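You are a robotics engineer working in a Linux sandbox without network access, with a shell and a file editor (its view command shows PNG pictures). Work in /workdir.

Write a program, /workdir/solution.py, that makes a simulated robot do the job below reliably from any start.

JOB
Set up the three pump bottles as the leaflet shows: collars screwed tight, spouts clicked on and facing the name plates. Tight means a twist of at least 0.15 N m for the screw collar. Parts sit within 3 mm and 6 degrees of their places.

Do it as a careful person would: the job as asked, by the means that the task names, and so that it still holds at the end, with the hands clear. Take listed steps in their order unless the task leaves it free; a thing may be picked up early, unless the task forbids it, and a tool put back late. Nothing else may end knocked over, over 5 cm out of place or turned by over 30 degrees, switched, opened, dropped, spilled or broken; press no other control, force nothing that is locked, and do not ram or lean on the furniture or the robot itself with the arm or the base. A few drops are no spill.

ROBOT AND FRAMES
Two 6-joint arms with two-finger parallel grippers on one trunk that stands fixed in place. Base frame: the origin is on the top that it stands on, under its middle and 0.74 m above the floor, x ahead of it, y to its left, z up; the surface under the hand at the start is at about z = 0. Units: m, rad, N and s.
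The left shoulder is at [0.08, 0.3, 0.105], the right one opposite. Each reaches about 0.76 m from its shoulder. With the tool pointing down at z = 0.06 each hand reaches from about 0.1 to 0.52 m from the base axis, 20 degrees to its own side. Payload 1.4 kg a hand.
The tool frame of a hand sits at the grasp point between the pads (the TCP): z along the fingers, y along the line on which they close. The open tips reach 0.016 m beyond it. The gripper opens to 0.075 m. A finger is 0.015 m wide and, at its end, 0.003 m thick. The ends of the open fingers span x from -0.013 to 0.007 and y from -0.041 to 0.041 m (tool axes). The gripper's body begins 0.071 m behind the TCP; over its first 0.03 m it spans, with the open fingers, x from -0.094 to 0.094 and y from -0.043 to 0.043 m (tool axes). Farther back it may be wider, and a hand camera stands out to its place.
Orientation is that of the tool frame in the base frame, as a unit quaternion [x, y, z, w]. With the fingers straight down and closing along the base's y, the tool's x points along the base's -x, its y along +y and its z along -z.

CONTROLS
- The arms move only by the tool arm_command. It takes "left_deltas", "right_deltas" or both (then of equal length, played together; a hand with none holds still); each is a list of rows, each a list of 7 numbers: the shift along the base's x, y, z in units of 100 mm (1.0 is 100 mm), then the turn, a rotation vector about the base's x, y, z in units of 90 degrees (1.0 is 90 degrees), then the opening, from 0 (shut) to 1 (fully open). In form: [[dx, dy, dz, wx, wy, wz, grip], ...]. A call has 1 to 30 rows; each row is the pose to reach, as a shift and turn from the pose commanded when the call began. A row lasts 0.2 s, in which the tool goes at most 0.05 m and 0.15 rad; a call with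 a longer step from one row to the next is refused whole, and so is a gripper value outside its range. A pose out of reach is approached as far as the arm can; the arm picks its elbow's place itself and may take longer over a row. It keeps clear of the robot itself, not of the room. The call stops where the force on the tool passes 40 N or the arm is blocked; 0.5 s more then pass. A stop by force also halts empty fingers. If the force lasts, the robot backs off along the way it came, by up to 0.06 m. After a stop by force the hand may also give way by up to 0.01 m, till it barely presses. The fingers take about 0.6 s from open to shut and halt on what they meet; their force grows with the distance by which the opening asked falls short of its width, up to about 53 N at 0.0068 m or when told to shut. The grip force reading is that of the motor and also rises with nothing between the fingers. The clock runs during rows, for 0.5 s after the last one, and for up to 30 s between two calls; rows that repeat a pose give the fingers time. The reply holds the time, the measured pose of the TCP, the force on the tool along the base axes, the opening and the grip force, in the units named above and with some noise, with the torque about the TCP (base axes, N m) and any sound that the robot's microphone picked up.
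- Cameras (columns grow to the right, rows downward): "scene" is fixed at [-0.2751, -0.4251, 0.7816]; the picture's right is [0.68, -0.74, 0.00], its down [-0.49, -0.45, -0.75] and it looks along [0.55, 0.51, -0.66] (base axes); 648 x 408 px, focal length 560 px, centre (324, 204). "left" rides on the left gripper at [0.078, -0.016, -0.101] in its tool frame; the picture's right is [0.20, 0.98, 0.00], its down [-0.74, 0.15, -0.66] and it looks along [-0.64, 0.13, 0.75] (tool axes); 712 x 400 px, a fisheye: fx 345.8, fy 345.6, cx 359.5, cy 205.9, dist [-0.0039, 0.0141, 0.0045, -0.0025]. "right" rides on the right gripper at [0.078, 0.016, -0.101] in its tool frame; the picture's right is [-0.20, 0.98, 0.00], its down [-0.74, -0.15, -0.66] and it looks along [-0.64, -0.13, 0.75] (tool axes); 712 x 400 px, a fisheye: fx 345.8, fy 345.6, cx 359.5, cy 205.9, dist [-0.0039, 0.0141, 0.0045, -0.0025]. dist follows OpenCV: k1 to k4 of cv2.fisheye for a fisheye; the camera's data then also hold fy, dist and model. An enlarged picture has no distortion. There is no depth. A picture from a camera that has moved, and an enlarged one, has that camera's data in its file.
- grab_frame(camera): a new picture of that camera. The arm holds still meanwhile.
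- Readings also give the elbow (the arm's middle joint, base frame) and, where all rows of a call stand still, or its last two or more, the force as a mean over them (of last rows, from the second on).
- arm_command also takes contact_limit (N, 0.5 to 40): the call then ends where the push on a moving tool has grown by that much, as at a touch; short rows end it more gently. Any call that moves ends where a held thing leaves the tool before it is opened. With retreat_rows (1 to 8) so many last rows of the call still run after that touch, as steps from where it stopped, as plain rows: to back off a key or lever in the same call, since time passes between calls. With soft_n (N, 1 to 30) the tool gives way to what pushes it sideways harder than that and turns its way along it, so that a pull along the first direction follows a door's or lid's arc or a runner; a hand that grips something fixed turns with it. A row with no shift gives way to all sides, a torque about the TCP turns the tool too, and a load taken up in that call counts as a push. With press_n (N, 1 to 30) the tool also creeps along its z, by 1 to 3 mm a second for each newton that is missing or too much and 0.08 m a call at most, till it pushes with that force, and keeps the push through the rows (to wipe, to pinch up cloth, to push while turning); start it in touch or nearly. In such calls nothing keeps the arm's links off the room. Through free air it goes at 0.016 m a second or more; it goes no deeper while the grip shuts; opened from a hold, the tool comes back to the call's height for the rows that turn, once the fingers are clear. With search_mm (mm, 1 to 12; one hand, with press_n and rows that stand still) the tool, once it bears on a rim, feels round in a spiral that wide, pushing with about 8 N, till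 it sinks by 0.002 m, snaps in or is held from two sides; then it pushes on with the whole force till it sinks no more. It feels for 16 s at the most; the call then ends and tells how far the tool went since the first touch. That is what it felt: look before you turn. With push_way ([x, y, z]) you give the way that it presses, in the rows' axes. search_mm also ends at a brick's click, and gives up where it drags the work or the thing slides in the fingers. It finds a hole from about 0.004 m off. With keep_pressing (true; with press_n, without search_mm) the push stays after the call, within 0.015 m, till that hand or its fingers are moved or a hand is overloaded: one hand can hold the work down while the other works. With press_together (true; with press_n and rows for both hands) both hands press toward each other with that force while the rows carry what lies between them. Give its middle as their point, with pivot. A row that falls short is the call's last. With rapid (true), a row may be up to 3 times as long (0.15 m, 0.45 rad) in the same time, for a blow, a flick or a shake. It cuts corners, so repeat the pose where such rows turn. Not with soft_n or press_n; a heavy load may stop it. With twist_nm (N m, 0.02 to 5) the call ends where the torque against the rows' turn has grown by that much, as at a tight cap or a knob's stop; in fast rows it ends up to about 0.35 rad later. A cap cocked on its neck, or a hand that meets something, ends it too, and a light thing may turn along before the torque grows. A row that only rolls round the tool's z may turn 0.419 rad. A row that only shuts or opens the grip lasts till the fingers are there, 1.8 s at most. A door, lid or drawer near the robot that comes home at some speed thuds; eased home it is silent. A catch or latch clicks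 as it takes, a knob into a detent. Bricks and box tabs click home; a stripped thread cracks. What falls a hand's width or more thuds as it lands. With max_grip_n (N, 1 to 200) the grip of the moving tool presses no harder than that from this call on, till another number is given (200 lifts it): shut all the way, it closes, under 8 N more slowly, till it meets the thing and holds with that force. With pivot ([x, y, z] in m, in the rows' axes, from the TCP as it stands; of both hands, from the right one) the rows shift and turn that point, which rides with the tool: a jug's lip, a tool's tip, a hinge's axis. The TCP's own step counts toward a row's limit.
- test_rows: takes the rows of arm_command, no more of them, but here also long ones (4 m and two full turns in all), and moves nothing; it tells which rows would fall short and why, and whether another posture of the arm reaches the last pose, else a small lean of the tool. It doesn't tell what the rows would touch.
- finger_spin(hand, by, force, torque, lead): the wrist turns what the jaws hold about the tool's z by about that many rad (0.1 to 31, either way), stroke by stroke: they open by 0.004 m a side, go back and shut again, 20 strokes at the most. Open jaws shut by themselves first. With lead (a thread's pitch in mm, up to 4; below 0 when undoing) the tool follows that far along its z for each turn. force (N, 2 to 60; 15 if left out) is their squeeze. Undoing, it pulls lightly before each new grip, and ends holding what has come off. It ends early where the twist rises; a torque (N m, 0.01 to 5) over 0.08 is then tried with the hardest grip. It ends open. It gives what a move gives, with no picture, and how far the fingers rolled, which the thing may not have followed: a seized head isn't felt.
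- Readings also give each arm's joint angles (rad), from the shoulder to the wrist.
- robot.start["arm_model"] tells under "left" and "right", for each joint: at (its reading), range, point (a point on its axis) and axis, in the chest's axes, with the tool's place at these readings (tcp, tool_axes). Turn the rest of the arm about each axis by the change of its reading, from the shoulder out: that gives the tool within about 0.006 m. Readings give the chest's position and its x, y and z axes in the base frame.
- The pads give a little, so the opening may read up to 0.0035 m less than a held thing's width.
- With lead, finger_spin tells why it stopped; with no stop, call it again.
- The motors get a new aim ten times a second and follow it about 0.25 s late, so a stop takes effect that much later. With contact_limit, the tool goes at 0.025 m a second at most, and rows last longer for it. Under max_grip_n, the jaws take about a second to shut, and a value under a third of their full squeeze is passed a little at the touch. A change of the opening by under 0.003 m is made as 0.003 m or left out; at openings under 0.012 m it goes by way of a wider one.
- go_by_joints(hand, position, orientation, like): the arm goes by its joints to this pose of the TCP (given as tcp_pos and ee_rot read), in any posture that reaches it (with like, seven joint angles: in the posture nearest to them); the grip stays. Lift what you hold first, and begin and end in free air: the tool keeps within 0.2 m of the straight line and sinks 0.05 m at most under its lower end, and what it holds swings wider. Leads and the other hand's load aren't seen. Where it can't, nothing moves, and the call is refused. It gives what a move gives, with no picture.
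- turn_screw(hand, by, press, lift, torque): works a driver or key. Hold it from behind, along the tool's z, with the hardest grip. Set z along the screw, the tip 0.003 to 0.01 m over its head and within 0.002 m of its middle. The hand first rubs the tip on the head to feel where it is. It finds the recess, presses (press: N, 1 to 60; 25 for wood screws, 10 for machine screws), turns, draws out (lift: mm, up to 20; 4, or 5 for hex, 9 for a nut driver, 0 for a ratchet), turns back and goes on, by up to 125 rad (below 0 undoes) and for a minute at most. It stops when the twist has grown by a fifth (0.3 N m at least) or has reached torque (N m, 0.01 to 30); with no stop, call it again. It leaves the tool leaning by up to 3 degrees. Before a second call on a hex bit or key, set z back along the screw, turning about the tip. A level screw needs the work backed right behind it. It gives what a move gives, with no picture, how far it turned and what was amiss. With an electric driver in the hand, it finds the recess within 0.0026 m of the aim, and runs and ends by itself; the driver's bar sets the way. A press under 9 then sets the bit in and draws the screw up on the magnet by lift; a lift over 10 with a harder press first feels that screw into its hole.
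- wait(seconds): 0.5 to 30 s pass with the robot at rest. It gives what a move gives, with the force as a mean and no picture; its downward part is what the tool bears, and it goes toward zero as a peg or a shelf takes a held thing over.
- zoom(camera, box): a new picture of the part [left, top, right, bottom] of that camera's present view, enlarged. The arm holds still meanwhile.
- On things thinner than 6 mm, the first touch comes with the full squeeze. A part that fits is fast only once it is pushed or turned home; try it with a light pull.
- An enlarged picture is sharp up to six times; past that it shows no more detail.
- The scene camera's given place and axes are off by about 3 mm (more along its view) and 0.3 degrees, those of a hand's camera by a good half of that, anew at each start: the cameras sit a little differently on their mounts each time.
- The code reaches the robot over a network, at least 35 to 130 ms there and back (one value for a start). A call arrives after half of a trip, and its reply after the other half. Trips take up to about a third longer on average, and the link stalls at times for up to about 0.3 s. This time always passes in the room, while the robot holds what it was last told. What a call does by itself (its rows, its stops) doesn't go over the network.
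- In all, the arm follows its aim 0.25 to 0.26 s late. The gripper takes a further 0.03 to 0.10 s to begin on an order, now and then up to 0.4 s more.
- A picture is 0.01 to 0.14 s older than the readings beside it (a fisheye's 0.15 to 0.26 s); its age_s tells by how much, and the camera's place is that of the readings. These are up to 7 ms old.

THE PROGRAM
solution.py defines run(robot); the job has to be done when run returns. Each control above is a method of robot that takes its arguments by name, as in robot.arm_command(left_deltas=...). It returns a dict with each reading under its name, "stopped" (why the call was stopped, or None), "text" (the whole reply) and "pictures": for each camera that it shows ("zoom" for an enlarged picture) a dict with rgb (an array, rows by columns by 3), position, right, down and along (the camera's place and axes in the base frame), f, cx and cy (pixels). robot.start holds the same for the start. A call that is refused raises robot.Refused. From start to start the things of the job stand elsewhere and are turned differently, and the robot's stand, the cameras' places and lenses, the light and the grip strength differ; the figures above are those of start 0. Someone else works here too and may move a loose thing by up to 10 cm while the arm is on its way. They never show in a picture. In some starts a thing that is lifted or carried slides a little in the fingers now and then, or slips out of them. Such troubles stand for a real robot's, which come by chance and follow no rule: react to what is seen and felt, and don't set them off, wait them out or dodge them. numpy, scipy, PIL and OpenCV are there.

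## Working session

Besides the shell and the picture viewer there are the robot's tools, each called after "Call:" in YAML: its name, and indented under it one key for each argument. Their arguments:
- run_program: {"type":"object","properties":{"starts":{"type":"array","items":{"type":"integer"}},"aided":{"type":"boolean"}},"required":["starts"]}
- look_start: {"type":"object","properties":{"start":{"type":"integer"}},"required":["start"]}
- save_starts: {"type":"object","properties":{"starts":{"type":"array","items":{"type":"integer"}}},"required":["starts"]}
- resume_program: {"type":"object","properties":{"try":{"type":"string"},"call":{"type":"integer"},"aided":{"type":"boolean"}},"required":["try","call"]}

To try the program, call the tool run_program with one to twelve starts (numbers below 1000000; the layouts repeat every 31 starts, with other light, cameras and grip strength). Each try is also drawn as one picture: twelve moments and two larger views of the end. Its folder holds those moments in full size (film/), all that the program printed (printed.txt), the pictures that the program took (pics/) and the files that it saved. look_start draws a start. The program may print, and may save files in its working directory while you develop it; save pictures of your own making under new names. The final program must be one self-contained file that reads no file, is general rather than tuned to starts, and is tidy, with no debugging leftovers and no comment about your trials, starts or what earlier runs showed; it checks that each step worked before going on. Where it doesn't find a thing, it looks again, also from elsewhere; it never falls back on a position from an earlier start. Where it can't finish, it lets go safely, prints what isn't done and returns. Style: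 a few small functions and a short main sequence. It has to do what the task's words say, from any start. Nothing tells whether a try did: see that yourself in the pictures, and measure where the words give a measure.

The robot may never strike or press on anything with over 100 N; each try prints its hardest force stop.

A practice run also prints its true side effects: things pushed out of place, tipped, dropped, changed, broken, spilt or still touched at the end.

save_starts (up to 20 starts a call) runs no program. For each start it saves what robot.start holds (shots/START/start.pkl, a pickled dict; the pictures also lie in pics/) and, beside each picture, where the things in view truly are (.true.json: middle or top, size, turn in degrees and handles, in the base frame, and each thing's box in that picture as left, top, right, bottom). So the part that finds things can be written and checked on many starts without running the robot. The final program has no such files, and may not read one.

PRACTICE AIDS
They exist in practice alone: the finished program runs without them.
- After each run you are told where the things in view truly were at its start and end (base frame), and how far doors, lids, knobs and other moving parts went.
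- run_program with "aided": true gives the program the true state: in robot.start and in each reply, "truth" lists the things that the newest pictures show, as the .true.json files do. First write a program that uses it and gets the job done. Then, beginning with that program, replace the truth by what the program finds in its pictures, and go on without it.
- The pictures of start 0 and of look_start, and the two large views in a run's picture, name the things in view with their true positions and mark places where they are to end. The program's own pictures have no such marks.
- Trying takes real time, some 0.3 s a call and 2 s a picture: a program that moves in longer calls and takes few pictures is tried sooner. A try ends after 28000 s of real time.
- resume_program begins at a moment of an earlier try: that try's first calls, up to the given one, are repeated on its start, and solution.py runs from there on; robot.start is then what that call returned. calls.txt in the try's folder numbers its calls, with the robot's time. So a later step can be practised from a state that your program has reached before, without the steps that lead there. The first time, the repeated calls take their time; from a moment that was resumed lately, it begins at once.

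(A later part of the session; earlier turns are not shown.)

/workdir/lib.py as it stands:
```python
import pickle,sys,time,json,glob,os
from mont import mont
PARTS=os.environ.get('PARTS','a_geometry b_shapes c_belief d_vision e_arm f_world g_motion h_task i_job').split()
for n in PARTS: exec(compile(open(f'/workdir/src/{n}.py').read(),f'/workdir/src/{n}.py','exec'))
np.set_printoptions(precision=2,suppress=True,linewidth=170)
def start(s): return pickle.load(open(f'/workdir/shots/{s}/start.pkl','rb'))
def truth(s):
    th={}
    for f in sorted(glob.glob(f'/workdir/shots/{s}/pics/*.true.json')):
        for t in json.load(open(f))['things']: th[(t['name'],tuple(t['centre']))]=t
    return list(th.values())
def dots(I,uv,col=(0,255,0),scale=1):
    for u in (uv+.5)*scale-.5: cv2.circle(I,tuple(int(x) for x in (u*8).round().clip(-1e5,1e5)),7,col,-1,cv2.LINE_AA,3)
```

```bash
cd /workdir && cat dev.py; echo ------; cat x20.py; echo ------; cat tail.py; echo -----; cat build.sh brief.sh show.sh ed.py; echo -----; cat passive.py; echo ----; cat t_p1.py t_p4.py t_pl.py; cat x12.py
```

```text
# ---- dev harness
import pickle, time, traceback, os, faulthandler, sys
T_BEGIN = time.time()
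def watchdog(seconds=150):
    sys.stdout.flush(); faulthandler.dump_traceback_later(seconds, exit=True, file=sys.__stderr__)
    if time.time() - T_BEGIN > 5400: raise SystemExit('dev time limit')
np.set_printoptions(precision=2, suppress=True, linewidth=200)
U6 = np.array([MM] * 3 + [DEG] * 3)
class Spy:
    first, log, twists = True, [], []
    def __init__(s, robot): s.r, s.start, s.Refused, s.n, s.truth, s.t = robot, robot.start, robot.Refused, 0, [], 0
    def __getattr__(s, name):
        def call(**k):
            watchdog(1500 if s.first else 300); s.first = False; s.n += 1; r = getattr(s.r, name)(**k); watchdog(); s.t = r.get('time', s.t)
            if r.get('pictures') and 'truth' in r: s.truth = r['truth']
            if 'twist_nm' in k: h = 'left' if 'left_deltas' in k else 'right'; s.twisted = r[h + '_ft_torque'][2], r[h + '_gripper_force']; s.twists.append(s.twisted[0])
            s.log.append((s.n, name, k, {a: b for a, b in r.items() if a not in ('pictures', 'text')}))
            extra = [l for l in r['text'].split('\n') if not l.startswith(('time', 'stops so far', 'left_', 'right_', 'chest', 'left joints allow', 'right joints allow'))]
            if extra and name not in ('zoom', 'grab_frame'): print(f'   [{s.n} {name}]', ' | '.join(extra)[:400])
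            return r
        return call
_init = Trouble.__init__
def _trace(s, *a): Trouble.where = [f'{f.name}:{f.lineno}' for f in traceback.extract_stack()][-9:-1:2]; _init(s, *a)
Trouble.__init__ = _trace
class Dev(Job):
    notes = []
    def say(s, *a):
        print(f'{s.robot.n:4d} {s.robot.t:6.1f}', *[(x / U6).round(1) if isinstance(x, np.ndarray) and x.shape == (6,) else x for x in a])
    def note(s, picture, thing, T, J, slack, fit):
        if fit: s.notes.append((thing, fit, slack is not None))
    def look(s, arm=None, point=None, radius=.07, slacks={}):
        s.notes.clear(); T0 = arm.pose() if arm else None
        held = arm and arm.held; H0 = held and held.seen_from(arm)() @ held.shape.centre
        p = super().look(arm, point, radius, slacks)
        if held:
            d = twist(inv(H0) @ held.seen_from(arm)() @ held.shape.centre)
            if norm(d[:3]) > .003 or norm(d[3:]) > 4 * DEG: s.say('  SLID', held.name, d, s.truly(held))
        print(f'{s.robot.n:4d}   look', arm.name[0] if arm else 's', 'w' if point is None else 'z', (twist(inv(T0) @ arm.pose()) / U6).round(1) if arm else '',
              ' '.join(f"{'~' * wide}{t.name[:2]}{f.agreement*100:.0f}{'' if p.found.get(t) else '?' if p.found.get(t) is None else '!'}" for t, f, wide in s.notes))
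        s.overlay(p); return p
    def overlay(s, p):
        I = p.data['rgb'][..., ::-1].copy()
        for th in (p.arm.fingers if p.arm else []) + s.known():
            T = inv(p.pose()) @ th.pose()
            if not p.inside(apply(T, th.shape.edges[::7, :3])).any(): continue
            s.block_view(p, th); E, _ = p.visible(th.shape, T, 150)
            for u in (p.outline(E, T)[0] if len(E) else []): cv2.circle(I, tuple(int(x) for x in (u * 8).round()), 6, (0, 255, 0), -1, cv2.LINE_AA, 3)
        cv2.imwrite(f'o{s.robot.n:04d}.jpg', I)
    def identify(s, arm, point):
        n = len(s.lost()); before = s.lost(); super().identify(arm, point)
        s.say('identify', (point / MM).round(), [t.name for t in before if t.rest is not None])
    def pick(s, arm, thing, g):
        s.say('PICK', thing.name, (thing.pose()[:3, 3] / MM).round(), arm.name, 'tilt', round(np.arccos(-g[2, 2].clip(-1, 1)) / DEG), 'cpu', round(time.process_time()))
        super().pick(arm, thing, g)
    def clasp(s, arm, thing, grasp, force):
        try: super().clasp(arm, thing, grasp, force)
        finally: s.say('  clasp', twist(inv(thing.pose() @ grasp) @ arm.pose()), f'w {arm.width / MM:.1f}')
    def line_up(s, arm, seat, rim, tolerance, offset):
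        super().line_up(arm, seat, rim, tolerance, offset); s.say('  lined', offset / MM, twist(inv(seat.pose(rim)) @ arm.held.pose()), s.truly(arm.held))
    def enter(s, arm, seat, rim, depth, play):
        try: super().enter(arm, seat, rim, depth, play)
        finally: s.say('  entered', twist(inv(seat.pose(rim)) @ arm.held.pose()), s.truly(arm.held))
    def lower(s, arm, seat):
        try: super().lower(arm, seat)
        finally: s.say('  lowered', twist(inv(seat.pose()) @ arm.held.pose()), s.felt(arm))
    def press(s, arm, push):
        super().press(arm, push); s.say('  press', push, s.felt(arm))
    def release(s, arm, seat):
        thing = arm.held
        try: super().release(arm, seat)
        finally:
            if thing.known(): s.say('  SITS', thing.name, twist(inv(seat.pose()) @ thing.pose()), s.truly(thing))
    def stroke(s, arm, collar, grasp, span):
        s.robot.twists = []; t = super().stroke(arm, collar, grasp, span)
        s.say('  stroke', arm.name[0], round(span / DEG), t, 'Tz', np.array(s.robot.twists), f'left {(collar.rest[2, 3] - SCREWED) / PITCH / DEG:.0f} gap {(collar.seen_from(collar.parent)()[2, 3] - SCREWED) / MM:.1f} grip {s.robot.twisted[1]:.0f}', s.truly(collar)); return t
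    def truly(s, th):
        c = th.middle()
        ts = [t for t in s.robot.truth if th.name.split()[-1] in t['name']]
        if not ts: return ''
        t = min(ts, key=lambda t: norm(np.array(t['centre']) - c))
        return f"| TRUE {(np.array(t['centre']) / MM).round()} foot {t['foot_top_z'][0] * 1e3:.0f} yaw {t['yaw']:.0f} tilt {t['tilt']} est {(c / MM).round()[:2]}"
    def insist(s, step, *a):
        s.say('STEP', step.__name__); r = super().insist(step, *a); s.save(str(s.robot.n)); return r
    def recover(s, missing):
        s.say('  RECOVER', Trouble.where); s.odd(); super().recover(missing)
    def retrace(s, thing):
        super().retrace(thing); s.say('  RETRACED', thing.name, thing.known()); s.odd()
    def report(s):
        super().report(); s.finish()
    def odd(s):
        for t in s.robot.truth:
            ths = [th for th in s.known() if th.name.split()[-1].replace('tray', 'caddy') == t['name'].split()[-1] and th is not s.leaflet and th is not s.rack]
            if not ths: continue
            c = np.array(t['centre']); d = min(norm(th.middle()[:2] - c[:2]) for th in ths)
            if d > (.025 if 'spout' in t['name'] else .008) or t['tilt'] > 12: print('       ODD', t['name'], (c / MM).round(), f"foot {t['foot_top_z'][0] * 1e3:.0f} yaw {t['yaw']:.0f} tilt {t['tilt']} off {d * 1e3:.0f}")
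    def compare(s, names=''):
        for t in s.robot.truth:
            c = np.array(t['centre'])
            th = min(s.known(), key=lambda th: norm(th.pose()[:2, 3] - c[:2]) + .05 * (th.name.split()[-1] not in t['name']))
            if th.name.split()[-1] in t['name'] and names in t['name'] and (c[2] > .03 or names not in ('spout', 'collar')): print('      true', t['name'], (c / MM).round(), t['foot_top_z'], 'yaw', t['yaw'], 'tilt', t['tilt'], '| est', twist(th.pose()) / U6)
    def save(s, name):
        r, s.robot = s.robot, None; frames = [None] + s.things + s.arms
        st = dict(home=s.home, seated={(next(i for i, t in enumerate(s.things) if t.shape is k[0]), k[1]): s.things.index(v) for k, v in s.seated.items()}, tight=s.tight, start=r.start, x=s.belief.x, P=s.belief.P, white={k: l.white for k, l in s.lenses.items()},
                  things=[(next(i for i, f in enumerate(frames) if f is t.parent), t.rest, t.tints) for t in s.things],
                  arms=[(a.q, a.command, a.adrift, a.opening, a.width, a.read_pose, next(i for i, f in enumerate(frames) if f is a.held), [f.rest for f in a.fingers]) for a in s.arms])
        s.robot = r; pickle.dump(st, open(f'ck_{name}.pkl', 'wb')); s.say('CHECKPOINT', name)
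    @classmethod
    def load(cls, robot, path, n=0):
        st = pickle.load(open(path, 'rb')); spy = Spy(robot); spy.start = st['start']; spy.n = n; s = cls(spy); frames = [None] + s.things + s.arms
        s.belief.x, s.belief.P = st['x'], st['P']
        for k, w in st['white'].items(): s.lenses[k].white = w
        for t, (i, rest, tints) in zip(s.things, st['things']): t.parent, t.rest, t.tints = frames[i], rest, tints
        for a, (a.q, a.command, a.adrift, a.opening, a.width, a.read_pose, i, fr) in zip(s.arms, st['arms']):
            a.held = frames[i]
            for f, r in zip(a.fingers, fr): f.rest = r
        s.home, s.tight = st.get('home', s.tray.pose()), st.get('tight', [])
        s.seated = {(s.things[i].shape, c): s.things[v] for (i, c), v in st['seated'].items()}; return s
    def felt(s, arm):
        r = s.reply; w = np.r_[r.get(arm.name + '_mean force', r[arm.name + '_ft_force']), r[arm.name + '_ft_torque']]
        return f"lag {((arm.command - arm.q) / DEG).round(1)} F {w[:3].round()} w {arm.width / MM:.1f}"
    def finish(s):
        s.robot.grab_frame(camera='scene'); pickle.dump(s.robot.log, open('log.pkl', 'wb'))
        for t in s.robot.truth:
            if any(k in t['name'] for k in ('bottle', 'pump', 'collar', 'plate')): print('FINAL', t['name'], (np.array(t['centre']) / MM).round(), f"foot {t['foot_top_z'][0] * 1e3:.0f} yaw {t['yaw']:.0f} tilt {t['tilt']}")
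        s.say('END', 'cpu', round(time.process_time()), 'real', round(time.time() - T_BEGIN))
------
_job = run
Job = Dev
def run(robot):
    try: _job(Spy(robot))
    except Exception:
        traceback.print_exc(file=sys.stdout); pickle.dump(Spy.log, open('log.pkl', 'wb'))
    print('\n' * 60)
------
_run = run
def run(robot):
    watchdog()
    try: _run(robot)
    finally: faulthandler.cancel_dump_traceback_later()
-----
#!/bin/bash
# build.sh experiment.py : dev build
cd /workdir; cat src/[a-z]_*.py dev.py "$@" tail.py > solution.py; python3 -m py_compile solution.py && wc -l solution.py
#!/bin/bash
./show.sh $1 ${2:-0} 900 | grep -v 'ODD pump spout\|stops so far\|clasp\|STEP\|lowered\|press\|stopped in\|FINAL\|heard: snap' | sed 's/ est \[.*//; s/ cpu [0-9]*$//; s/\. / /g; s/\.\]/]/g; s/^ *\([0-9]*\) [0-9.]* /\1 /; s/TRUE //; s/\[ /[/g' | cut -c1-150
#!/bin/bash
# show.sh run [from] [count]
grep -v '   look\|identify\|CHECKPOINT\|^$' /workdir/runs/$1/printed.txt | sed 's/  */ /g; s/; the commanded pose is now the measured one//' | cut -c1-190 | awk -v a=${2:-0} '$1+0>=a{p=1} p' | head -${3:-150}
def sub(f,a,b):
    f='/workdir/src/'+f+'.py' if '.' not in f else f
    s=open(f).read(); assert s.count(a)==1,(f,a,s.count(a)); open(f,'w').write(s.replace(a,b))
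def between(f,a,b,new):
    f='/workdir/src/'+f+'.py' if '.' not in f else f
    s=open(f).read(); assert s.count(a)==1,(f,a,s.count(a)); i=s.index(a); j=s.index(b,i+1) if b else len(s); open(f,'w').write(s[:i]+new+s[j:])
-----
"""follow a run's log from a checkpoint, whatever the present code would decide"""
from replay import *
import re
Dev.overlay = lambda s, p: None
def true_of(w, th):
    ts = [t for t in w.robot.truth if th.name.split()[-1] in t['name'] and (th.shape is SPOUT or 'spout' not in t['name'])]
    return min(ts, key=lambda t: norm(np.array(t['centre']) - th.middle())) if ts else None
def play(run, first, report, last=10 ** 9):
    txt = open(f'/workdir/runs/{run}/printed.txt').read()
    picks = {int(m[1]): (m[2], np.array(m[3].split(), float) * MM) for m in re.finditer(r'^ *(\d+) +[\d.]+ PICK (.*?) \[(.*?)\]', txt, re.M)}
    n0 = min(n for n, (name, _) in picks.items() if name == first and os.path.exists(f'/workdir/runs/{run}/ck_{n}.pkl'))
    w = replayed(run, n0); tape = w.robot.r; w.say = lambda *a: 0; target = None
    while tape.n + 1 in tape.L and tape.n < last:
        if tape.n in picks:
            name, p = picks[tape.n]; target = min([t for t in w.known() if t.name == name], key=lambda t: norm(t.pose()[:3, 3] - p))
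        n, name, k, r = tape.L[tape.n + 1]
        if name in ('zoom', 'grab_frame'):
            arm = next((a for a in w.arms if a.name == k['camera']), None); zoom = name == 'zoom'
            point = (target or w.tray).middle() if zoom else None
            if arm and arm.held and zoom: w.jostle(arm) if hasattr(w, 'jostle') else arm.held.loosen(.5 * doubt(.3, .3, min(2, .06 / arm.held.shape.centre[2, 3]), .5))
            w.notes.clear()
            slacks = {target: w.slack(target) if hasattr(w, 'slack') else PUSHED} if target and arm and not arm.held and not zoom else {}
            p = World.look(w, arm, point, slacks=slacks); w.robot.n = tape.n
            report(w, n, arm, zoom, target, p)
            continue
        tape.n += 1; w.robot.n = tape.n; w.take_in(dict(r, text=''))
        for a in w.arms:
            rows = k.get(a.name + '_deltas')
            if name == 'go_by_joints' and k['hand'] == a.name: a.command = PARKED
            if rows is None: continue
            T0, row = a.fk(a.command), np.array(rows[-1]); T = pose(turn=row[3:6] * np.pi / 2) @ T0; T[:3, 3] = T0[:3, 3] + row[:3] / 10
            a.command = a.q if r['stopped'] else a.ik(T)
            if 'max_grip_n' in k and row[6] == 0 and k['max_grip_n'] < 60:
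                g = min(target.shape.grasps.reshape(-1, 4, 4), key=lambda g: norm(twist(inv(target.pose() @ g) @ a.pose())[3:]))
                w.hold(a, target, g)
            elif 'max_grip_n' in k and a.held:
                th, a.held = a.held, None
                if th.shape is PLATE:
                    seats = [w.seat(PLATE, c) for c in POCKETS] + [Seat(w.rack, s, 0, []) for s in RACK_SLOTS]
                    s = min(seats, key=lambda s: norm((s.pose() - th.pose())[:3, 3])); w.leave(th, s)
                else: th.attach(None, doubt(1, 1, 1, 1))
    return w
----
from passive import *
def report(w, n, arm, zoom, th, p):
    if th is None or th.shape is not PLATE: return
    t = true_of(w, th); f = [(f'{"~" * wide}{f.agreement * 100:.0f}') for x, f, wide in w.notes if x is th]
    if not t or not f: return
    tr = [t for t in w.robot.truth if 'caddy' in t['name']]
    if tr: w.tr = np.array(tr[0]['centre'])
    T = th.seen_from(w.tray)(); d = twist(T) / U6; c = apply(T, np.array([[0, 0, .0159]]))[0] / MM
    tc = (np.array(t['centre']) - getattr(w, 'tr', 0) + [0, 0, .017]) / MM
    print(n, (arm.name[0] if arm else 's') + 'wz'[zoom] + ' H'[bool(th.parent in w.arms)], ' '.join(f), f'est roll {d[3]:.1f} pitch {d[4]:.1f} yaw {d[5]:.1f} | true tilt {t["tilt"]} yaw {t["yaw"] + 90:.0f} | err', (c - tc).round(1))
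play(sys.argv[1], 'name plate', report, int(sys.argv[2]) if len(sys.argv) > 2 else 9999)
from passive import *
D = [d for f in sorted(glob.glob('/tmp/pl_0*.pkl')) for d in pickle.load(open(f, 'rb')) if d['held'] and d['zoom'] and d['arm'] and d['tray']]
D = [d for d in D if d['true']['foot_top_z'][0] < .0305 and d['true']['foot_top_z'][0] > .021 and abs((d['cam'] @ d['T'])[0, 3] + .037) < .01]
last = None
for d in D:
    T = d['cam'] @ d['T']; tool = T @ inv(d['inhand']); y = min(POCKETS.values(), key=lambda y: abs(y * MM - T[1, 3])) * MM
    sp = at(.014, y, .138, np.pi)
    tip = apply(inv(tool) @ sp, np.array([[.036, 0, .0202]]))[0] / MM
    fingers = [(finger_balls() + [0, .022, 0, 0]) * [1, s, 1, 1] for s in (1, -1)]
    B = placed(tool, np.vstack([hand_balls(1 if d['arm'] == 'left' else -1), *fingers]))
    g = gaps(B, [(sp @ p, s) for p, s in SPOUT.solids]); gb = gaps(B, [(at(.014, y, .008) @ p, s) for p, s in BOTTLE.solids])
    key = d['file'].split('/')[3][4:], d['true']['name'][:3]
    if key != last: print(); print(*key, d['arm'][0], end=': ')
    last = key
    print(f"f{d['true']['foot_top_z'][0]*1e3:.0f} t{d['true']['tilt']} T{np.arctan2(tool[0,2], -tool[2,2])/DEG:.0f} tip({tip[0]:.0f},{tip[2]:.0f}) g{g.min()*1e3:.0f}/{gb.min()*1e3:.0f} |", end=' ')
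import pickle, sys, numpy as np, re
for run in sys.argv[1:]:
    log = pickle.load(open(f'runs/{run}/log.pkl','rb'))
    txt = open(f'runs/{run}/printed.txt').read()
    picks = [int(m.group(1)) for m in re.finditer(r'^ *(\d+) +[\d.]+ PICK name plate', txt, re.M)]
    last = {}; print(run)
    for n, name, k, r in log:
        if not picks or n < picks[0]: continue
        if n in picks: print()
        if name not in ('zoom','grab_frame'):
            if 'max_grip_n' in k: print('G', end=' ')
            continue
        for t in r.get('truth', []):
            if 'plate' in t['name']:
                c = np.array(t['centre']) * 1e3; v = (round(c[0]), round(t['foot_top_z'][0] * 1e3), t['tilt'])
                if t['name'] in last and last[t['name']] != v: print(f'{n}:x{v[0]}f{v[1]}t{v[2]}', end=' ')
                last[t['name']] = v
    print()
def run(robot):
    w = Dev.load(robot, '/workdir/runs/022_start7/ck_239.pkl', 239)
    try:
        w.insist(w.screw, w.seated[COLLAR, 'blue'], w.seated[BOTTLE, 'blue'])
        for _ in range(2):
            colour = w.insist(w.install, w.collars); w.insist(w.screw, w.seated[COLLAR, colour], w.seated[BOTTLE, colour])
        for things in w.spouts, w.plates:
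            w.assemble(things)
        for arm in w.arms: w.travel(arm, PARKED)
    except Exception:
        traceback.print_exc(file=sys.stdout)
    print('\n' * 40)
```

```bash
cd /workdir && ls runs | tail -12; python3 t_pl.py 033_start2 033_start4 033_start5 033_start8 033_start9 032_start1 032_start3 | cut -c1-420; cat replay.py; cat t_p2.py t_p3.py
```

```text
030_start1
030_start2
030_start3
031_start0
032_start1
032_start3
033_start0
033_start2
033_start4
033_start5
033_start8
033_start9
033_start2

655:x348f8t13 G 660:x404f8t0 660:x346f51t13 660:x466f8t0 662:x305f48t7 665:x303f37t8 671:x305f35t8 673:x305f28t9 675:x304f22t5 G 
679:x304f22t6 G 690:x401f51t0 692:x304f46t3 695:x301f39t3 698:x304f36t2 700:x303f28t3 702:x303f26t3 704:x304f27t3 708:x304f26t3 710:x303f26t3 G 
714:x304f22t6 G 728:x464f50t0 730:x297f50t2 733:x299f37t2 734:x299f36t2 741:x301f35t2 748:x302f36t2 751:x303f27t2 757:x303f26t2 G 765:x302f22t1 
033_start4

G 623:x361f49t4 623:x424f8t0 625:x300f48t0 628:x303f39t2 632:x304f37t3 634:x304f27t4 636:x304f24t4 640:x304f25t5 644:x304f24t4 G 
648:x302f22t0 G 660:x300f52t2 662:x303f49t4 665:x304f40t4 669:x304f36t5 671:x304f37t5 674:x304f25t6 676:x304f22t5 G 
G 689:x424f52t3 691:x302f50t4 692:x302f50t3 694:x304f35t0 700:x303f38t0 702:x303f28t1 704:x303f23t3 G 707:x302f22t0 
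033_start5

G 536:x340f50t1 538:x300f40t4 541:x304f40t3 544:x304f37t3 546:x303f28t4 548:x304f22t3 G 
551:x303f22t1 G 561:x403f50t2 563:x302f46t2 566:x303f41t3 567:x303f40t3 570:x302f37t3 572:x302f28t3 572:x303f22t0 574:x302f25t7 576:x301f25t9 578:x301f25t10 580:x301f24t10 582:x301f24t9 G 
586:x304f22t0 G 601:x464f52t0 603:x299f40t3 606:x305f41t1 609:x304f36t2 611:x303f29t3 613:x304f29t3 619:x304f28t4 G 625:x304f22t7 
033_start8

G 589:x424f51t3 591:x300f47t3 594:x304f40t3 595:x303f40t3 597:x303f37t2 599:x302f27t2 601:x303f22t0 G 
G 613:x362f51t2 615:x306f55t3 618:x303f39t4 622:x304f36t3 624:x304f28t4 626:x303f22t3 G 
629:x303f22t0 G 640:x485f52t0 642:x296f56t8 645:x295f39t9 649:x296f38t9 652:x297f34t10 654:x294f38t11 657:x295f40t11 660:x295f34t12 662:x294f36t11 666:x294f39t10 669:x294f34t10 671:x294f39t11 679:x296f39t12 688:x296f34t12 690:x296f39t12 695:x296f39t11 698:x296f34t11 700:x295f38t11 704:x296f36t12 707:x296f37t12 711:x296f34t12 713:x296f38t12 716:x295f39t12 719:x295f34t12 721:x296f38t16 727:x299f38t17 731:x300f38t17 735
033_start9

G 657:x319f51t2 659:x253f54t2 662:x252f39t3 667:x254f37t3 671:x254f27t4 673:x254f23t4 G 
676:x254f22t4 G 684:x380f51t3 686:x249f48t2 689:x251f36t2 692:x253f37t2 695:x252f36t2 697:x252f28t2 699:x252f22t1 G 
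703:x253f22t0 G 711:x257f52t0 713:x317f31t1 716:x321f25t2 719:x320f20t2 723:x321f23t2 725:x320f11t3 727:x320f8t2 G 
730:x319f8t1 G 738:x320f50t4 740:x252f47t4 741:x252f48t4 743:x251f38t4 746:x255f36t3 749:x255f34t4 751:x253f38t4 755:x255f36t4 758:x255f33t4 760:x255f38t3 768:x252f37t4 771:x254f38t3 773:x253f24t5 775:x254f23t4 G 779:x253f22t0 
032_start1

G 599:x314f49t1 601:x303f46t3 604:x315f34t0 612:x317f34t1 628:x318f34t1 630:x318f34t2 638:x320f34t3 645:x320f34t2 654:x324f34t4 656:x322f34t4 664:x321f34t3 671:x320f34t2 680:x325f34t2 682:x303f36t3 686:x305f39t3 689:x307f34t1 691:x304f38t5 692:x304f39t5 694:x305f39t5 697:x307f34t4 699:x305f40t3 703:x305f37t3 706:x308f34t1 708:x305f38t2 711:x304f38t3 714:x303f34t3 716:x304f39t1 719:x306f38t1 722:x306f37t1 725:x308f34t
787:x303f22t0 G 798:x374f51t1 800:x303f50t2 803:x302f39t3 806:x303f37t3 808:x303f28t4 810:x304f28t3 812:x304f27t3 814:x304f27t4 816:x304f28t4 818:x304f27t4 G 
822:x304f22t5 G 836:x436f52t0 838:x300f52t2 839:x300f51t2 841:x301f39t1 844:x303f39t1 847:x303f33t1 849:x301f42t3 856:x303f39t3 859:x304f33t3 861:x303f38t3 866:x303f28t3 868:x304f22t4 868:x304f27t3 872:x304f27t4 G 880:x304f22t4 
032_start3

G 623:x329f50t2 625:x299f46t4 628:x301f41t2 634:x303f36t2 637:x304f25t4 639:x303f23t3 G 
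643:x303f22t0 G 651:x452f50t2 653:x298f41t4 656:x303f43t1 664:x304f36t2 666:x303f26t4 668:x304f24t2 674:x303f24t3 676:x303f24t2 G 
680:x302f22t4 G 690:x392f51t3 692:x301f49t4 695:x302f40t1 698:x303f37t1 701:x303f28t2 703:x304f23t3 G 707:x303f22t0 
"""replay of a run's log: from replay import *; w = replayed('029_start0', 67)"""
import pickle, glob, json, os, sys
from lib import *
exec(compile(open('/workdir/dev.py').read(), '/workdir/dev.py', 'exec'))
def watchdog(s=0): pass
from PIL import Image
class Tape:
    Refused = RuntimeError
    def __init__(s, run, n):
        d = f'/workdir/runs/{run}'; s.L = {e[0]: e for e in pickle.load(open(d + '/log.pkl', 'rb'))}; s.n = n
        pics = [f for f in sorted(glob.glob(d + '/pics/*.png'), key=lambda f: int(os.path.basename(f).split('_')[0])) if not os.path.basename(f).startswith('000')]
        calls = [k for k, e in s.L.items() if e[1] in ('zoom', 'grab_frame')]
        s.pics = dict(zip(calls[::-1], pics[::-1])); s.start = None
    def picture(s, n):
        f = s.pics[n]; d = json.load(open(f[:-3] + 'json')); d['rgb'] = np.array(Image.open(f).convert('RGB')); return d
    def __getattr__(s, name):
        def call(**k):
            s.n += 1; _, was, k0, r = s.L[s.n]; assert was == name, (s.n, was, name)
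            r = dict(r, text='')
            if name in ('zoom', 'grab_frame'): r['pictures'] = {'zoom' if name == 'zoom' else k['camera']: s.picture(s.n)}
            return r
        return call
def replayed(run, n, ck=None):
    os.makedirs('/tmp/rp', exist_ok=True); os.chdir('/tmp/rp')
    return Dev.load(Tape(run, n), f'/workdir/runs/{run}/ck_{ck or n}.pkl', n)
from passive import *
data = []
def report(w, n, arm, zoom, th, p):
    if th is None or th.shape is not PLATE: return
    t = true_of(w, th)
    if not t: return
    tr = [t for t in w.robot.truth if 'caddy' in t['name']]
    if tr: w.tr = tr[0]
    w.block_view(p, th)
    data.append(dict(n=n, file=w.robot.r.pics[n], arm=arm and arm.name, zoom=zoom, held=th.parent in w.arms, seated=th.parent is w.tray, cam=inv(w.tray.pose()) @ p.pose(), T=th.seen_from(p)(), solids=p.solids, balls=p.balls,
                     true=t, tray=getattr(w, 'tr', None), tool=arm and arm.pose(), inhand=arm and th.seen_from(arm)(), found=p.found.get(th)))
play(sys.argv[1], 'name plate', report)
pickle.dump(data, open(f'/tmp/pl_{sys.argv[1]}.pkl', 'wb')); print(sys.argv[1], len(data))
from passive import *
D = [d for f in sorted(glob.glob('/tmp/pl_0*.pkl')) for d in pickle.load(open(f, 'rb')) if d['held'] and d['zoom'] and d['arm'] and d['tray']]
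D = [d for d in D if d['true']['foot_top_z'][0] > .0335][::2]
def load(d):
    f = d['file']; data = json.load(open(f[:-3] + 'json')); data['rgb'] = np.array(Image.open(f).convert('RGB'))
    p = Picture(data); p.solids, p.balls = d['solids'], d['balls']; return p
def slab(t, w, h, r, kinds='oooo', step=2):
    return Shape([loft([ring(t - 2 * d, w - 2 * d, max(r - d, .01), z, 2) for d, z in ((t / 2 - .02, 0), (r, 0), (0, r), (0, h - r), (r, h), (t / 2 - .02, h))], kinds, at(z=(32 - h) / 2 * MM), step)], [prism(t, w, 0, (32 - h) / 2, (32 + h) / 2)])
models = {'old': PLATE}
for t, w, h, r in eval(sys.argv[1]): models[t, w, h, r] = slab(t, w, h, r)
C = PLATE.centre
R = {k: [] for k in models}
for d in D:
    p = load(d)
    for name, shape in models.items():
        E = R[name]
        A = np.eye(6); A[:3, 3:] = np.cross(np.eye(3), C[:3, 3]).T * -1
        J = np.array([twist(C @ moved(1e-6 * e) @ inv(C)) / 1e-6 for e in np.eye(6)]).T
        S = J @ np.diag(np.array([2 * MM, .5 * MM, 1 * MM, 2 * DEG, 8 * DEG, 3 * DEG]) ** 2) @ J.T
        fit = p.fit(partial(p.visible, shape), d['T'], S)
        T = d['cam'] @ d['T'] @ moved(fit.twist); tw = twist(T) / U6; t = d['true']
        c = apply(T, np.array([[0, 0, .016]]))[0] / MM - (np.array(t['centre']) - np.array(d['tray']['centre']) + [0, 0, .017]) / MM
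        sd = np.sqrt(np.diag(inv(inv(S) + fit.H))) / U6
        E.append([*c, np.hypot(tw[3], tw[4]) - t['tilt'], tw[5] - t['yaw'] - 90, fit.agreement * 100, tw[4], t['tilt'], sd[4], sd[5], tw[3]])
for name, E in R.items():
    E = np.array(E); big = (E[:, 7] >= 8)
    print(name, len(E), 'med', np.median(E[:, :6], 0), 'mad', 1.48 * np.median(abs(E[:, :6] - np.median(E[:, :6], 0)), 0), 'tilt err big', np.median(E[big, 3]).round(1), 'small: pitch', np.median(E[~big, 6]).round(1), 'sd', np.median(E[:, 8:10], 0), 'a10', np.percentile(E[:, 5], 10).round())
    if len(sys.argv) > 2 and name != 'old':
        for d, e in zip(D, E): print(d['file'].split('/')[3][4:], d['n'], d['arm'][0], d['true']['name'][:3], 'xyz', e[:3].round(1), f'roll {e[10]:.1f} pitch {e[6]:.1f} true {e[7]:.0f} dyaw {e[4]:.1f} a{e[5]:.0f}')
```

```bash
cd /workdir && ls old; grep -l "lean=" -r old x*.py t_*.py | head; cat t_plate.py | head -40; cat t_hold.py | head -40
```

```text
arm1.py
arm2.py
arm3.py
arm4.py
arm5.py
ba.py
exp1.py
exp2.py
meas.py
src_030
src_032
src_033
src_0521
src_1120
t1.py
old/src_1120/b_shapes.py
old/src_030/b_shapes.py
old/src_033/b_shapes.py
old/src_032/b_shapes.py
from t_fake import *
for s in map(int,sys.argv[1:]):
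    W=world(s)
    ys=[y*MM for y in POCKETS.values()]
    for b,p,c,sp,y in zip(W.bottles,W.pumps,W.collars,W.spouts,ys):
        b.put(W.tray,at(.014,y,.008),LOOSE); p.put(b,at(z=.016),LOOSE); c.put(b,at(z=.093),LOOSE); sp.put(b,at(z=.13,yaw=np.pi),LOOSE)
    print(s,'tray',(W.tray.pose()[:2,3]/MM).round(),round(heading(W.tray.pose())/DEG),'rack',(W.rack.pose()[:2,3]/MM).round(),round(heading(W.rack.pose())/DEG))
    tilts=np.arange(20,71,5); print('          ',*[f'{t:3d}' for t in tilts])
    def show(pl,T,rise,arm):
        tools=T@PLATE.centre@pointing(0,tilts*DEG)@at(z=-.010)
        q=arm.joints_for(np.stack([tools@at(z=-BACK),tools,raised(tools,rise)],-3)); m=arm.margin(q)
        gap=W.crowding(arm,q.clip(*arm.range.T),PLATE.gape,W.obstacles(arm,pl),.006)[1]
        def f(i):
            if m[i].min()<3*DEG:
                k=m[i].argmin(); j=np.minimum(q[i,k]-arm.range[:,0],arm.range[:,1]-q[i,k]).argmin(); return ' '+'BTR'[k]+str(j+1 if abs(q[i,k]).max()<5 else 'x')
            return f'{gap[i].min()/MM:3.0f}' if gap[i].argmin() else f'{gap[i].min()/MM:2.0f}b'
        return ' '.join(f(i) for i in range(len(tilts)))
    for pl,y in zip(W.plates,[ys[1],ys[0],ys[2]]):
        for arm in W.arms: print('  ',arm.name[0],'pick ',show(pl,pl.pose()@PLATE.lean,.035,arm),'   put',show(pl,W.tray.pose()@at(-.037,y,.024),.025,arm))
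        pl.put(W.tray,at(-.037,y,.024),LOOSE)
from t_fake import *
from PIL import Image
U6=np.array([MM]*3+[DEG]*3)
def load(f):
    d=json.load(open(f)); d['rgb']=np.array(Image.open(f.replace('.json','.png')).convert('RGB')); return d
run='runs/014_start7'; st=pickle.load(open(run+'/ck_pumps.pkl','rb')); W=Worker(Fake(st['start'])); W.belief.x=st['x']; a=W.arms[0]
files=sorted(glob.glob(run+'/pics/*.json')); names=[os.path.basename(f) for f in files]; print(names[-24:])
def aimed(d):
    w=st['start']['pictures']['left']; ang=np.arctan2(1,1)
ims=[]
k=[i for i,n in enumerate(names) if n.endswith('left.json')][-2]   # wide picture at the carry pose, next one is a zoom at the same pose
aim=inv(camera_pose(load(files[k])))@camera_pose(load(files[k+1]))
cam=a.camera.seen_from(a)()@aim; d=load(files[k+1]); p=Picture(d)
for side in (0,):
  grasp=PUMP.grasps[list(TILTS).index(40*DEG),side]; C=PUMP.centre
  A=twist(C@moved(1e-6*np.eye(6))@inv(C)).T/1e-6
  for piv in (-3,0,3,6,9):
    T=inv(cam)@inv(grasp)@C@pose(turn=(0,piv*DEG,0))@inv(C)
    S=A@np.diag((np.array([1.5,.5,1.5,.5,3,.01])*U6)**2)@A.T
    fit=p.fit(partial(p.visible,PUMP),T,S); T=T@moved(fit.twist)
    Sp=inv(A)@(S@inv(np.eye(6)+fit.H@S))@inv(A).T
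    print(piv,fit.agreement,twist(inv(C)@grasp@cam@T@C)/U6,'sd',np.sqrt(np.diag(Sp))/U6)
J=d['rgb'][...,::-1].copy(); dots(J,p.outline(p.visible(PUMP,T)[0],T)[0]); mont([J[:450,250:480],d['rgb'][:450,250:480,::-1]],'/tmp/a.png',2,1.8)
```

```bash
cd /workdir && timeout 550 python3 t_p1.py 033_start5 2>&1 | cut -c1-140 | head -90
```

```text
527 rw  74 est roll 0.3 pitch -1.3 yaw -5.0 | true tilt 0 yaw -5 | err [-339.6  139.6  -17.2]
528 rz  76 est roll 0.2 pitch -1.3 yaw -5.0 | true tilt 0 yaw -5 | err [-339.5  139.7  -17.2]
530 rw  62 ~63 62 est roll 0.2 pitch -1.3 yaw -5.0 | true tilt 0 yaw -5 | err [-339.6  139.7  -17.2]
533 rw  76 est roll 0.2 pitch -1.3 yaw -5.0 | true tilt 0 yaw -5 | err [-339.6  139.7  -17.2]
536 rzH 95 est roll 1.0 pitch -2.6 yaw -5.2 | true tilt 1 yaw -5 | err [-339.   140.7  -17.8]
538 rwH 82 est roll 0.7 pitch 1.8 yaw 0.3 | true tilt 4 yaw 1 | err [-0.3 -0.1  0.2]
539 rzH 88 est roll 0.7 pitch 1.5 yaw 0.4 | true tilt 4 yaw 1 | err [-0.3  0.1 -0.4]
542 rzH 83 est roll 0.2 pitch 0.0 yaw 0.4 | true tilt 3 yaw 1 | err [-0.7 -0.6  0.3]
544 rzH 88 est roll 0.4 pitch 0.1 yaw 0.0 | true tilt 3 yaw 0 | err [-0.8 -0.1  0.6]
546 rzH 87 est roll -1.0 pitch 1.2 yaw -0.3 | true tilt 4 yaw 0 | err [-0.4 -0.3  0.3]
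548 rzH 79 est roll 0.4 pitch -0.0 yaw 0.5 | true tilt 3 yaw 1 | err [-1.1 -0.3 -0.1]
551 rw  72 ~72 72 est roll -0.1 pitch -0.1 yaw 0.4 | true tilt 1 yaw 0 | err [-0.7 -0.4  0.4]
553 rw  78 est roll -0.2 pitch -0.3 yaw -5.5 | true tilt 0 yaw -5 | err [-0.   0.2 -0.3]
554 rz  96 est roll -0.2 pitch -0.3 yaw -5.5 | true tilt 0 yaw -5 | err [ 0.   0.2 -0.3]
556 rw  87 est roll -0.2 pitch -0.3 yaw -5.5 | true tilt 0 yaw -5 | err [ 0.   0.2 -0.3]
558 rw  85 est roll -0.2 pitch -0.3 yaw -5.5 | true tilt 0 yaw -5 | err [ 0.   0.2 -0.3]
561 rzH 92 est roll 1.9 pitch 1.7 yaw -4.9 | true tilt 2 yaw -5 | err [1.6 0.2 0.4]
563 rwH 73 est roll 0.2 pitch -0.4 yaw -0.2 | true tilt 2 yaw 0 | err [0.1 1.2 0.6]
564 rzH 92 est roll -0.1 pitch 0.1 yaw -0.9 | true tilt 2 yaw 0 | err [0.5 0.1 0.5]
567 rzH 86 est roll -0.2 pitch -0.1 yaw -0.2 | true tilt 3 yaw 1 | err [ 0.9  0.4 -0.3]
570 rzH 95 est roll -1.1 pitch 0.6 yaw 0.4 | true tilt 3 yaw 2 | err [ 1.7  0.8 -0.1]
572 rzH 92 est roll -2.1 pitch 3.1 yaw 0.3 | true tilt 3 yaw 2 | err [ 1.5  0.1 -0.5]
574 rzH 97 est roll 0.9 pitch 0.0 yaw -0.5 | true tilt 7 yaw 1 | err [ 0.5  0.1 -0.6]
576 rzH 100 est roll 0.6 pitch -0.9 yaw -0.5 | true tilt 9 yaw 0 | err [ 0.9  0.2 -0. ]
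578 rzH 100 est roll 0.3 pitch -1.0 yaw -0.7 | true tilt 10 yaw 0 | err [ 1.   0.3 -0.3]
580 rzH 97 est roll 0.6 pitch -0.4 yaw -0.4 | true tilt 10 yaw 0 | err [-0.   1.4 -1.1]
582 rzH 100 est roll 0.4 pitch -1.3 yaw -0.6 | true tilt 9 yaw 0 | err [ 0.3  1.1 -0.5]
586 rw  70 ~65 70 est roll 0.1 pitch -0.0 yaw -0.2 | true tilt 0 yaw 0 | err [-0.5 -0.1  0.1]
588 rw  61 ~85 61 est roll -0.4 pitch -0.0 yaw -6.0 | true tilt 0 yaw -5 | err [-0.2  0.6 -0.5]
589 rz  91 est roll -0.4 pitch -0.0 yaw -6.0 | true tilt 0 yaw -5 | err [-0.2  0.6 -0.4]
591 rw  65 ~98 98 est roll -0.4 pitch 0.1 yaw -4.8 | true tilt 0 yaw -5 | err [ 2.7  0.3 -0.5]
594 rw  100 est roll -0.4 pitch 0.2 yaw -5.5 | true tilt 0 yaw -5 | err [ 2.6  0.3 -0.4]
598 rw  98 est roll -0.4 pitch 0.2 yaw -5.4 | true tilt 0 yaw -5 | err [ 2.3  0.3 -0.4]
601 rzH 92 est roll -0.1 pitch 2.8 yaw -4.4 | true tilt 0 yaw -5 | err [ 1.2  0.3 -0.1]
603 rwH 73 est roll 0.3 pitch 5.9 yaw 0.6 | true tilt 3 yaw 0 | err [1.  0.1 0.2]
604 rzH 85 est roll 0.4 pitch 4.1 yaw 0.3 | true tilt 3 yaw 0 | err [0.8 0.2 0.3]
607 rzH 90 est roll 0.3 pitch -0.0 yaw 0.5 | true tilt 1 yaw 0 | err [-0.3  0.3 -0.1]
609 rzH 95 est roll -0.3 pitch 0.4 yaw 0.5 | true tilt 2 yaw 1 | err [-0.3 -0.2  0.7]
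611 rzH 89 est roll -0.8 pitch 0.7 yaw 0.7 | true tilt 3 yaw 1 | err [ 0.3 -0.5  0.3]
613 rzH 89 est roll -0.2 pitch -0.2 yaw 0.4 | true tilt 3 yaw 1 | err [-0.3 -2.   0.1]
615 rzH 91 est roll 0.2 pitch -0.7 yaw 0.6 | true tilt 3 yaw 1 | err [-0.3 -2.3  0.1]
617 rzH 91 est roll 0.4 pitch -0.8 yaw 1.2 | true tilt 3 yaw 1 | err [-0.7 -2.3  0.1]
619 rzH 88 est roll 0.5 pitch -0.5 yaw 1.5 | true tilt 4 yaw 1 | err [-1.4 -2.1 -2.5]
621 rzH 93 est roll 1.0 pitch -0.3 yaw 1.9 | true tilt 4 yaw 1 | err [-2.4 -2.  -2.4]
625 rw  76 est roll 0.1 pitch -0.0 yaw 0.0 | true tilt 7 yaw 0 | err [ 0.4 -0.6  0.9]
627 sw  94 est roll -0.2 pitch 0.0 yaw -0.9 | true tilt 7 yaw 0 | err [ 1.  -0.6  0.6]
```

```bash
cd /workdir && ls runs/033_start5/o0539.jpg runs/033_start5/o0551.jpg runs/033_start5/o0625.jpg; python3 - <<'E'
import cv2, numpy as np
d='/workdir/runs/033_start5/'
ims=[cv2.imread(d+f'o{n:04d}.jpg') for n in (539,578,625,627)]
ims=[cv2.resize(i,None,fx=500/i.shape[0],fy=500/i.shape[0]) for i in ims]
W=max(ims[0].shape[1]+ims[2].shape[1], ims[1].shape[1]+ims[3].shape[1])
rows=[np.hstack([ims[0],ims[2]]),np.hstack([ims[1],ims[3]])]
rows=[np.pad(r,((0,0),(0,W-r.shape[1]),(0,0))) for r in rows]
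cv2.imwrite('/tmp/a.png',np.vstack(rows))
E
```

```text
runs/033_start5/o0539.jpg
runs/033_start5/o0551.jpg
runs/033_start5/o0625.jpg[ WARN:0@0.021] global loadsave.cpp:275 findDecoder imread_('/workdir/runs/033_start5/o0627.jpg'): can't open/read file: check file path/integrity
Traceback (most recent call last):
  File "<stdin>", line 4, in <module>
AttributeError: 'NoneType' object has no attribute 'shape'
```

View /tmp/a.png

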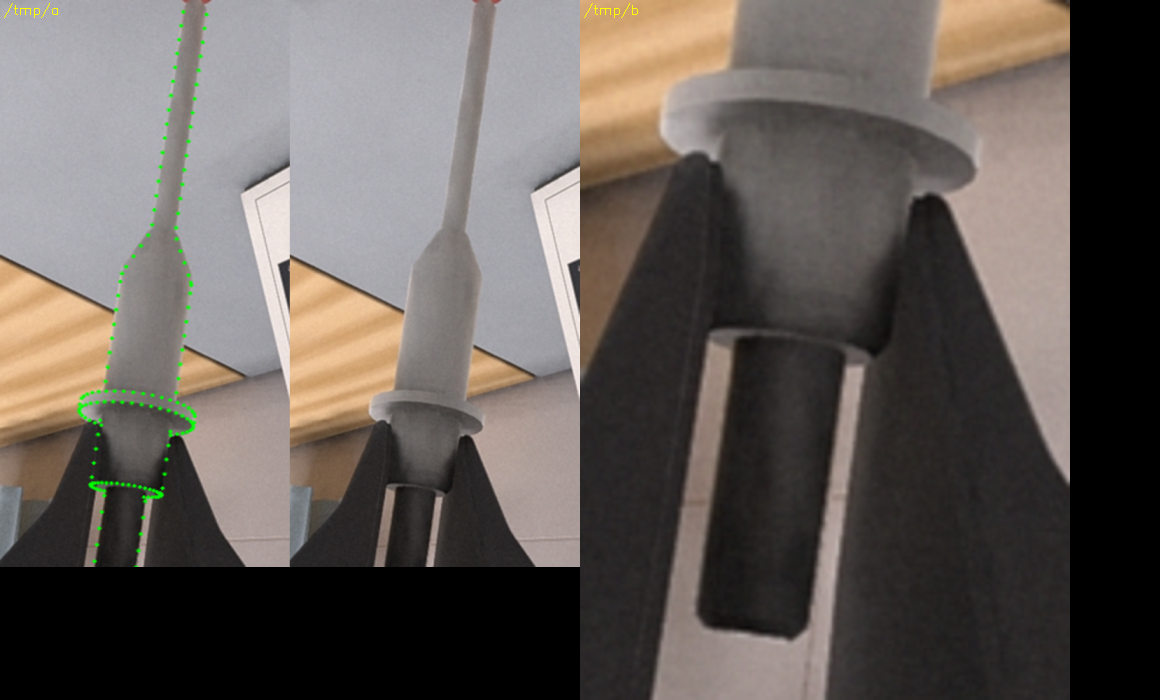

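```bash
cd /workdir && cat > mm.py <<'E'
import cv2, numpy as np, sys
run, h, cols = sys.argv[1], int(sys.argv[2]), int(sys.argv[3])
ims=[cv2.imread(f'/workdir/runs/{run}/o{int(n):04d}.jpg') for n in sys.argv[4:]]
ims=[cv2.putText(cv2.resize(i,None,fx=h/i.shape[0],fy=h/i.shape[0],interpolation=cv2.INTER_CUBIC),n,(5,20),0,.6,(0,255,255),2) for i,n in zip(ims,sys.argv[4:]) if i is not None]
rows=[np.hstack(ims[k:k+cols]) for k in range(0,len(ims),cols)]
W=max(r.shape[1] for r in rows)
cv2.imwrite('/tmp/a.png',np.vstack([np.pad(r,((0,0),(0,W-r.shape[1]),(0,0))) for r in rows]))
E
python3 mm.py 033_start5 480 2 539 625 578 586
```

```text
(no output)
```

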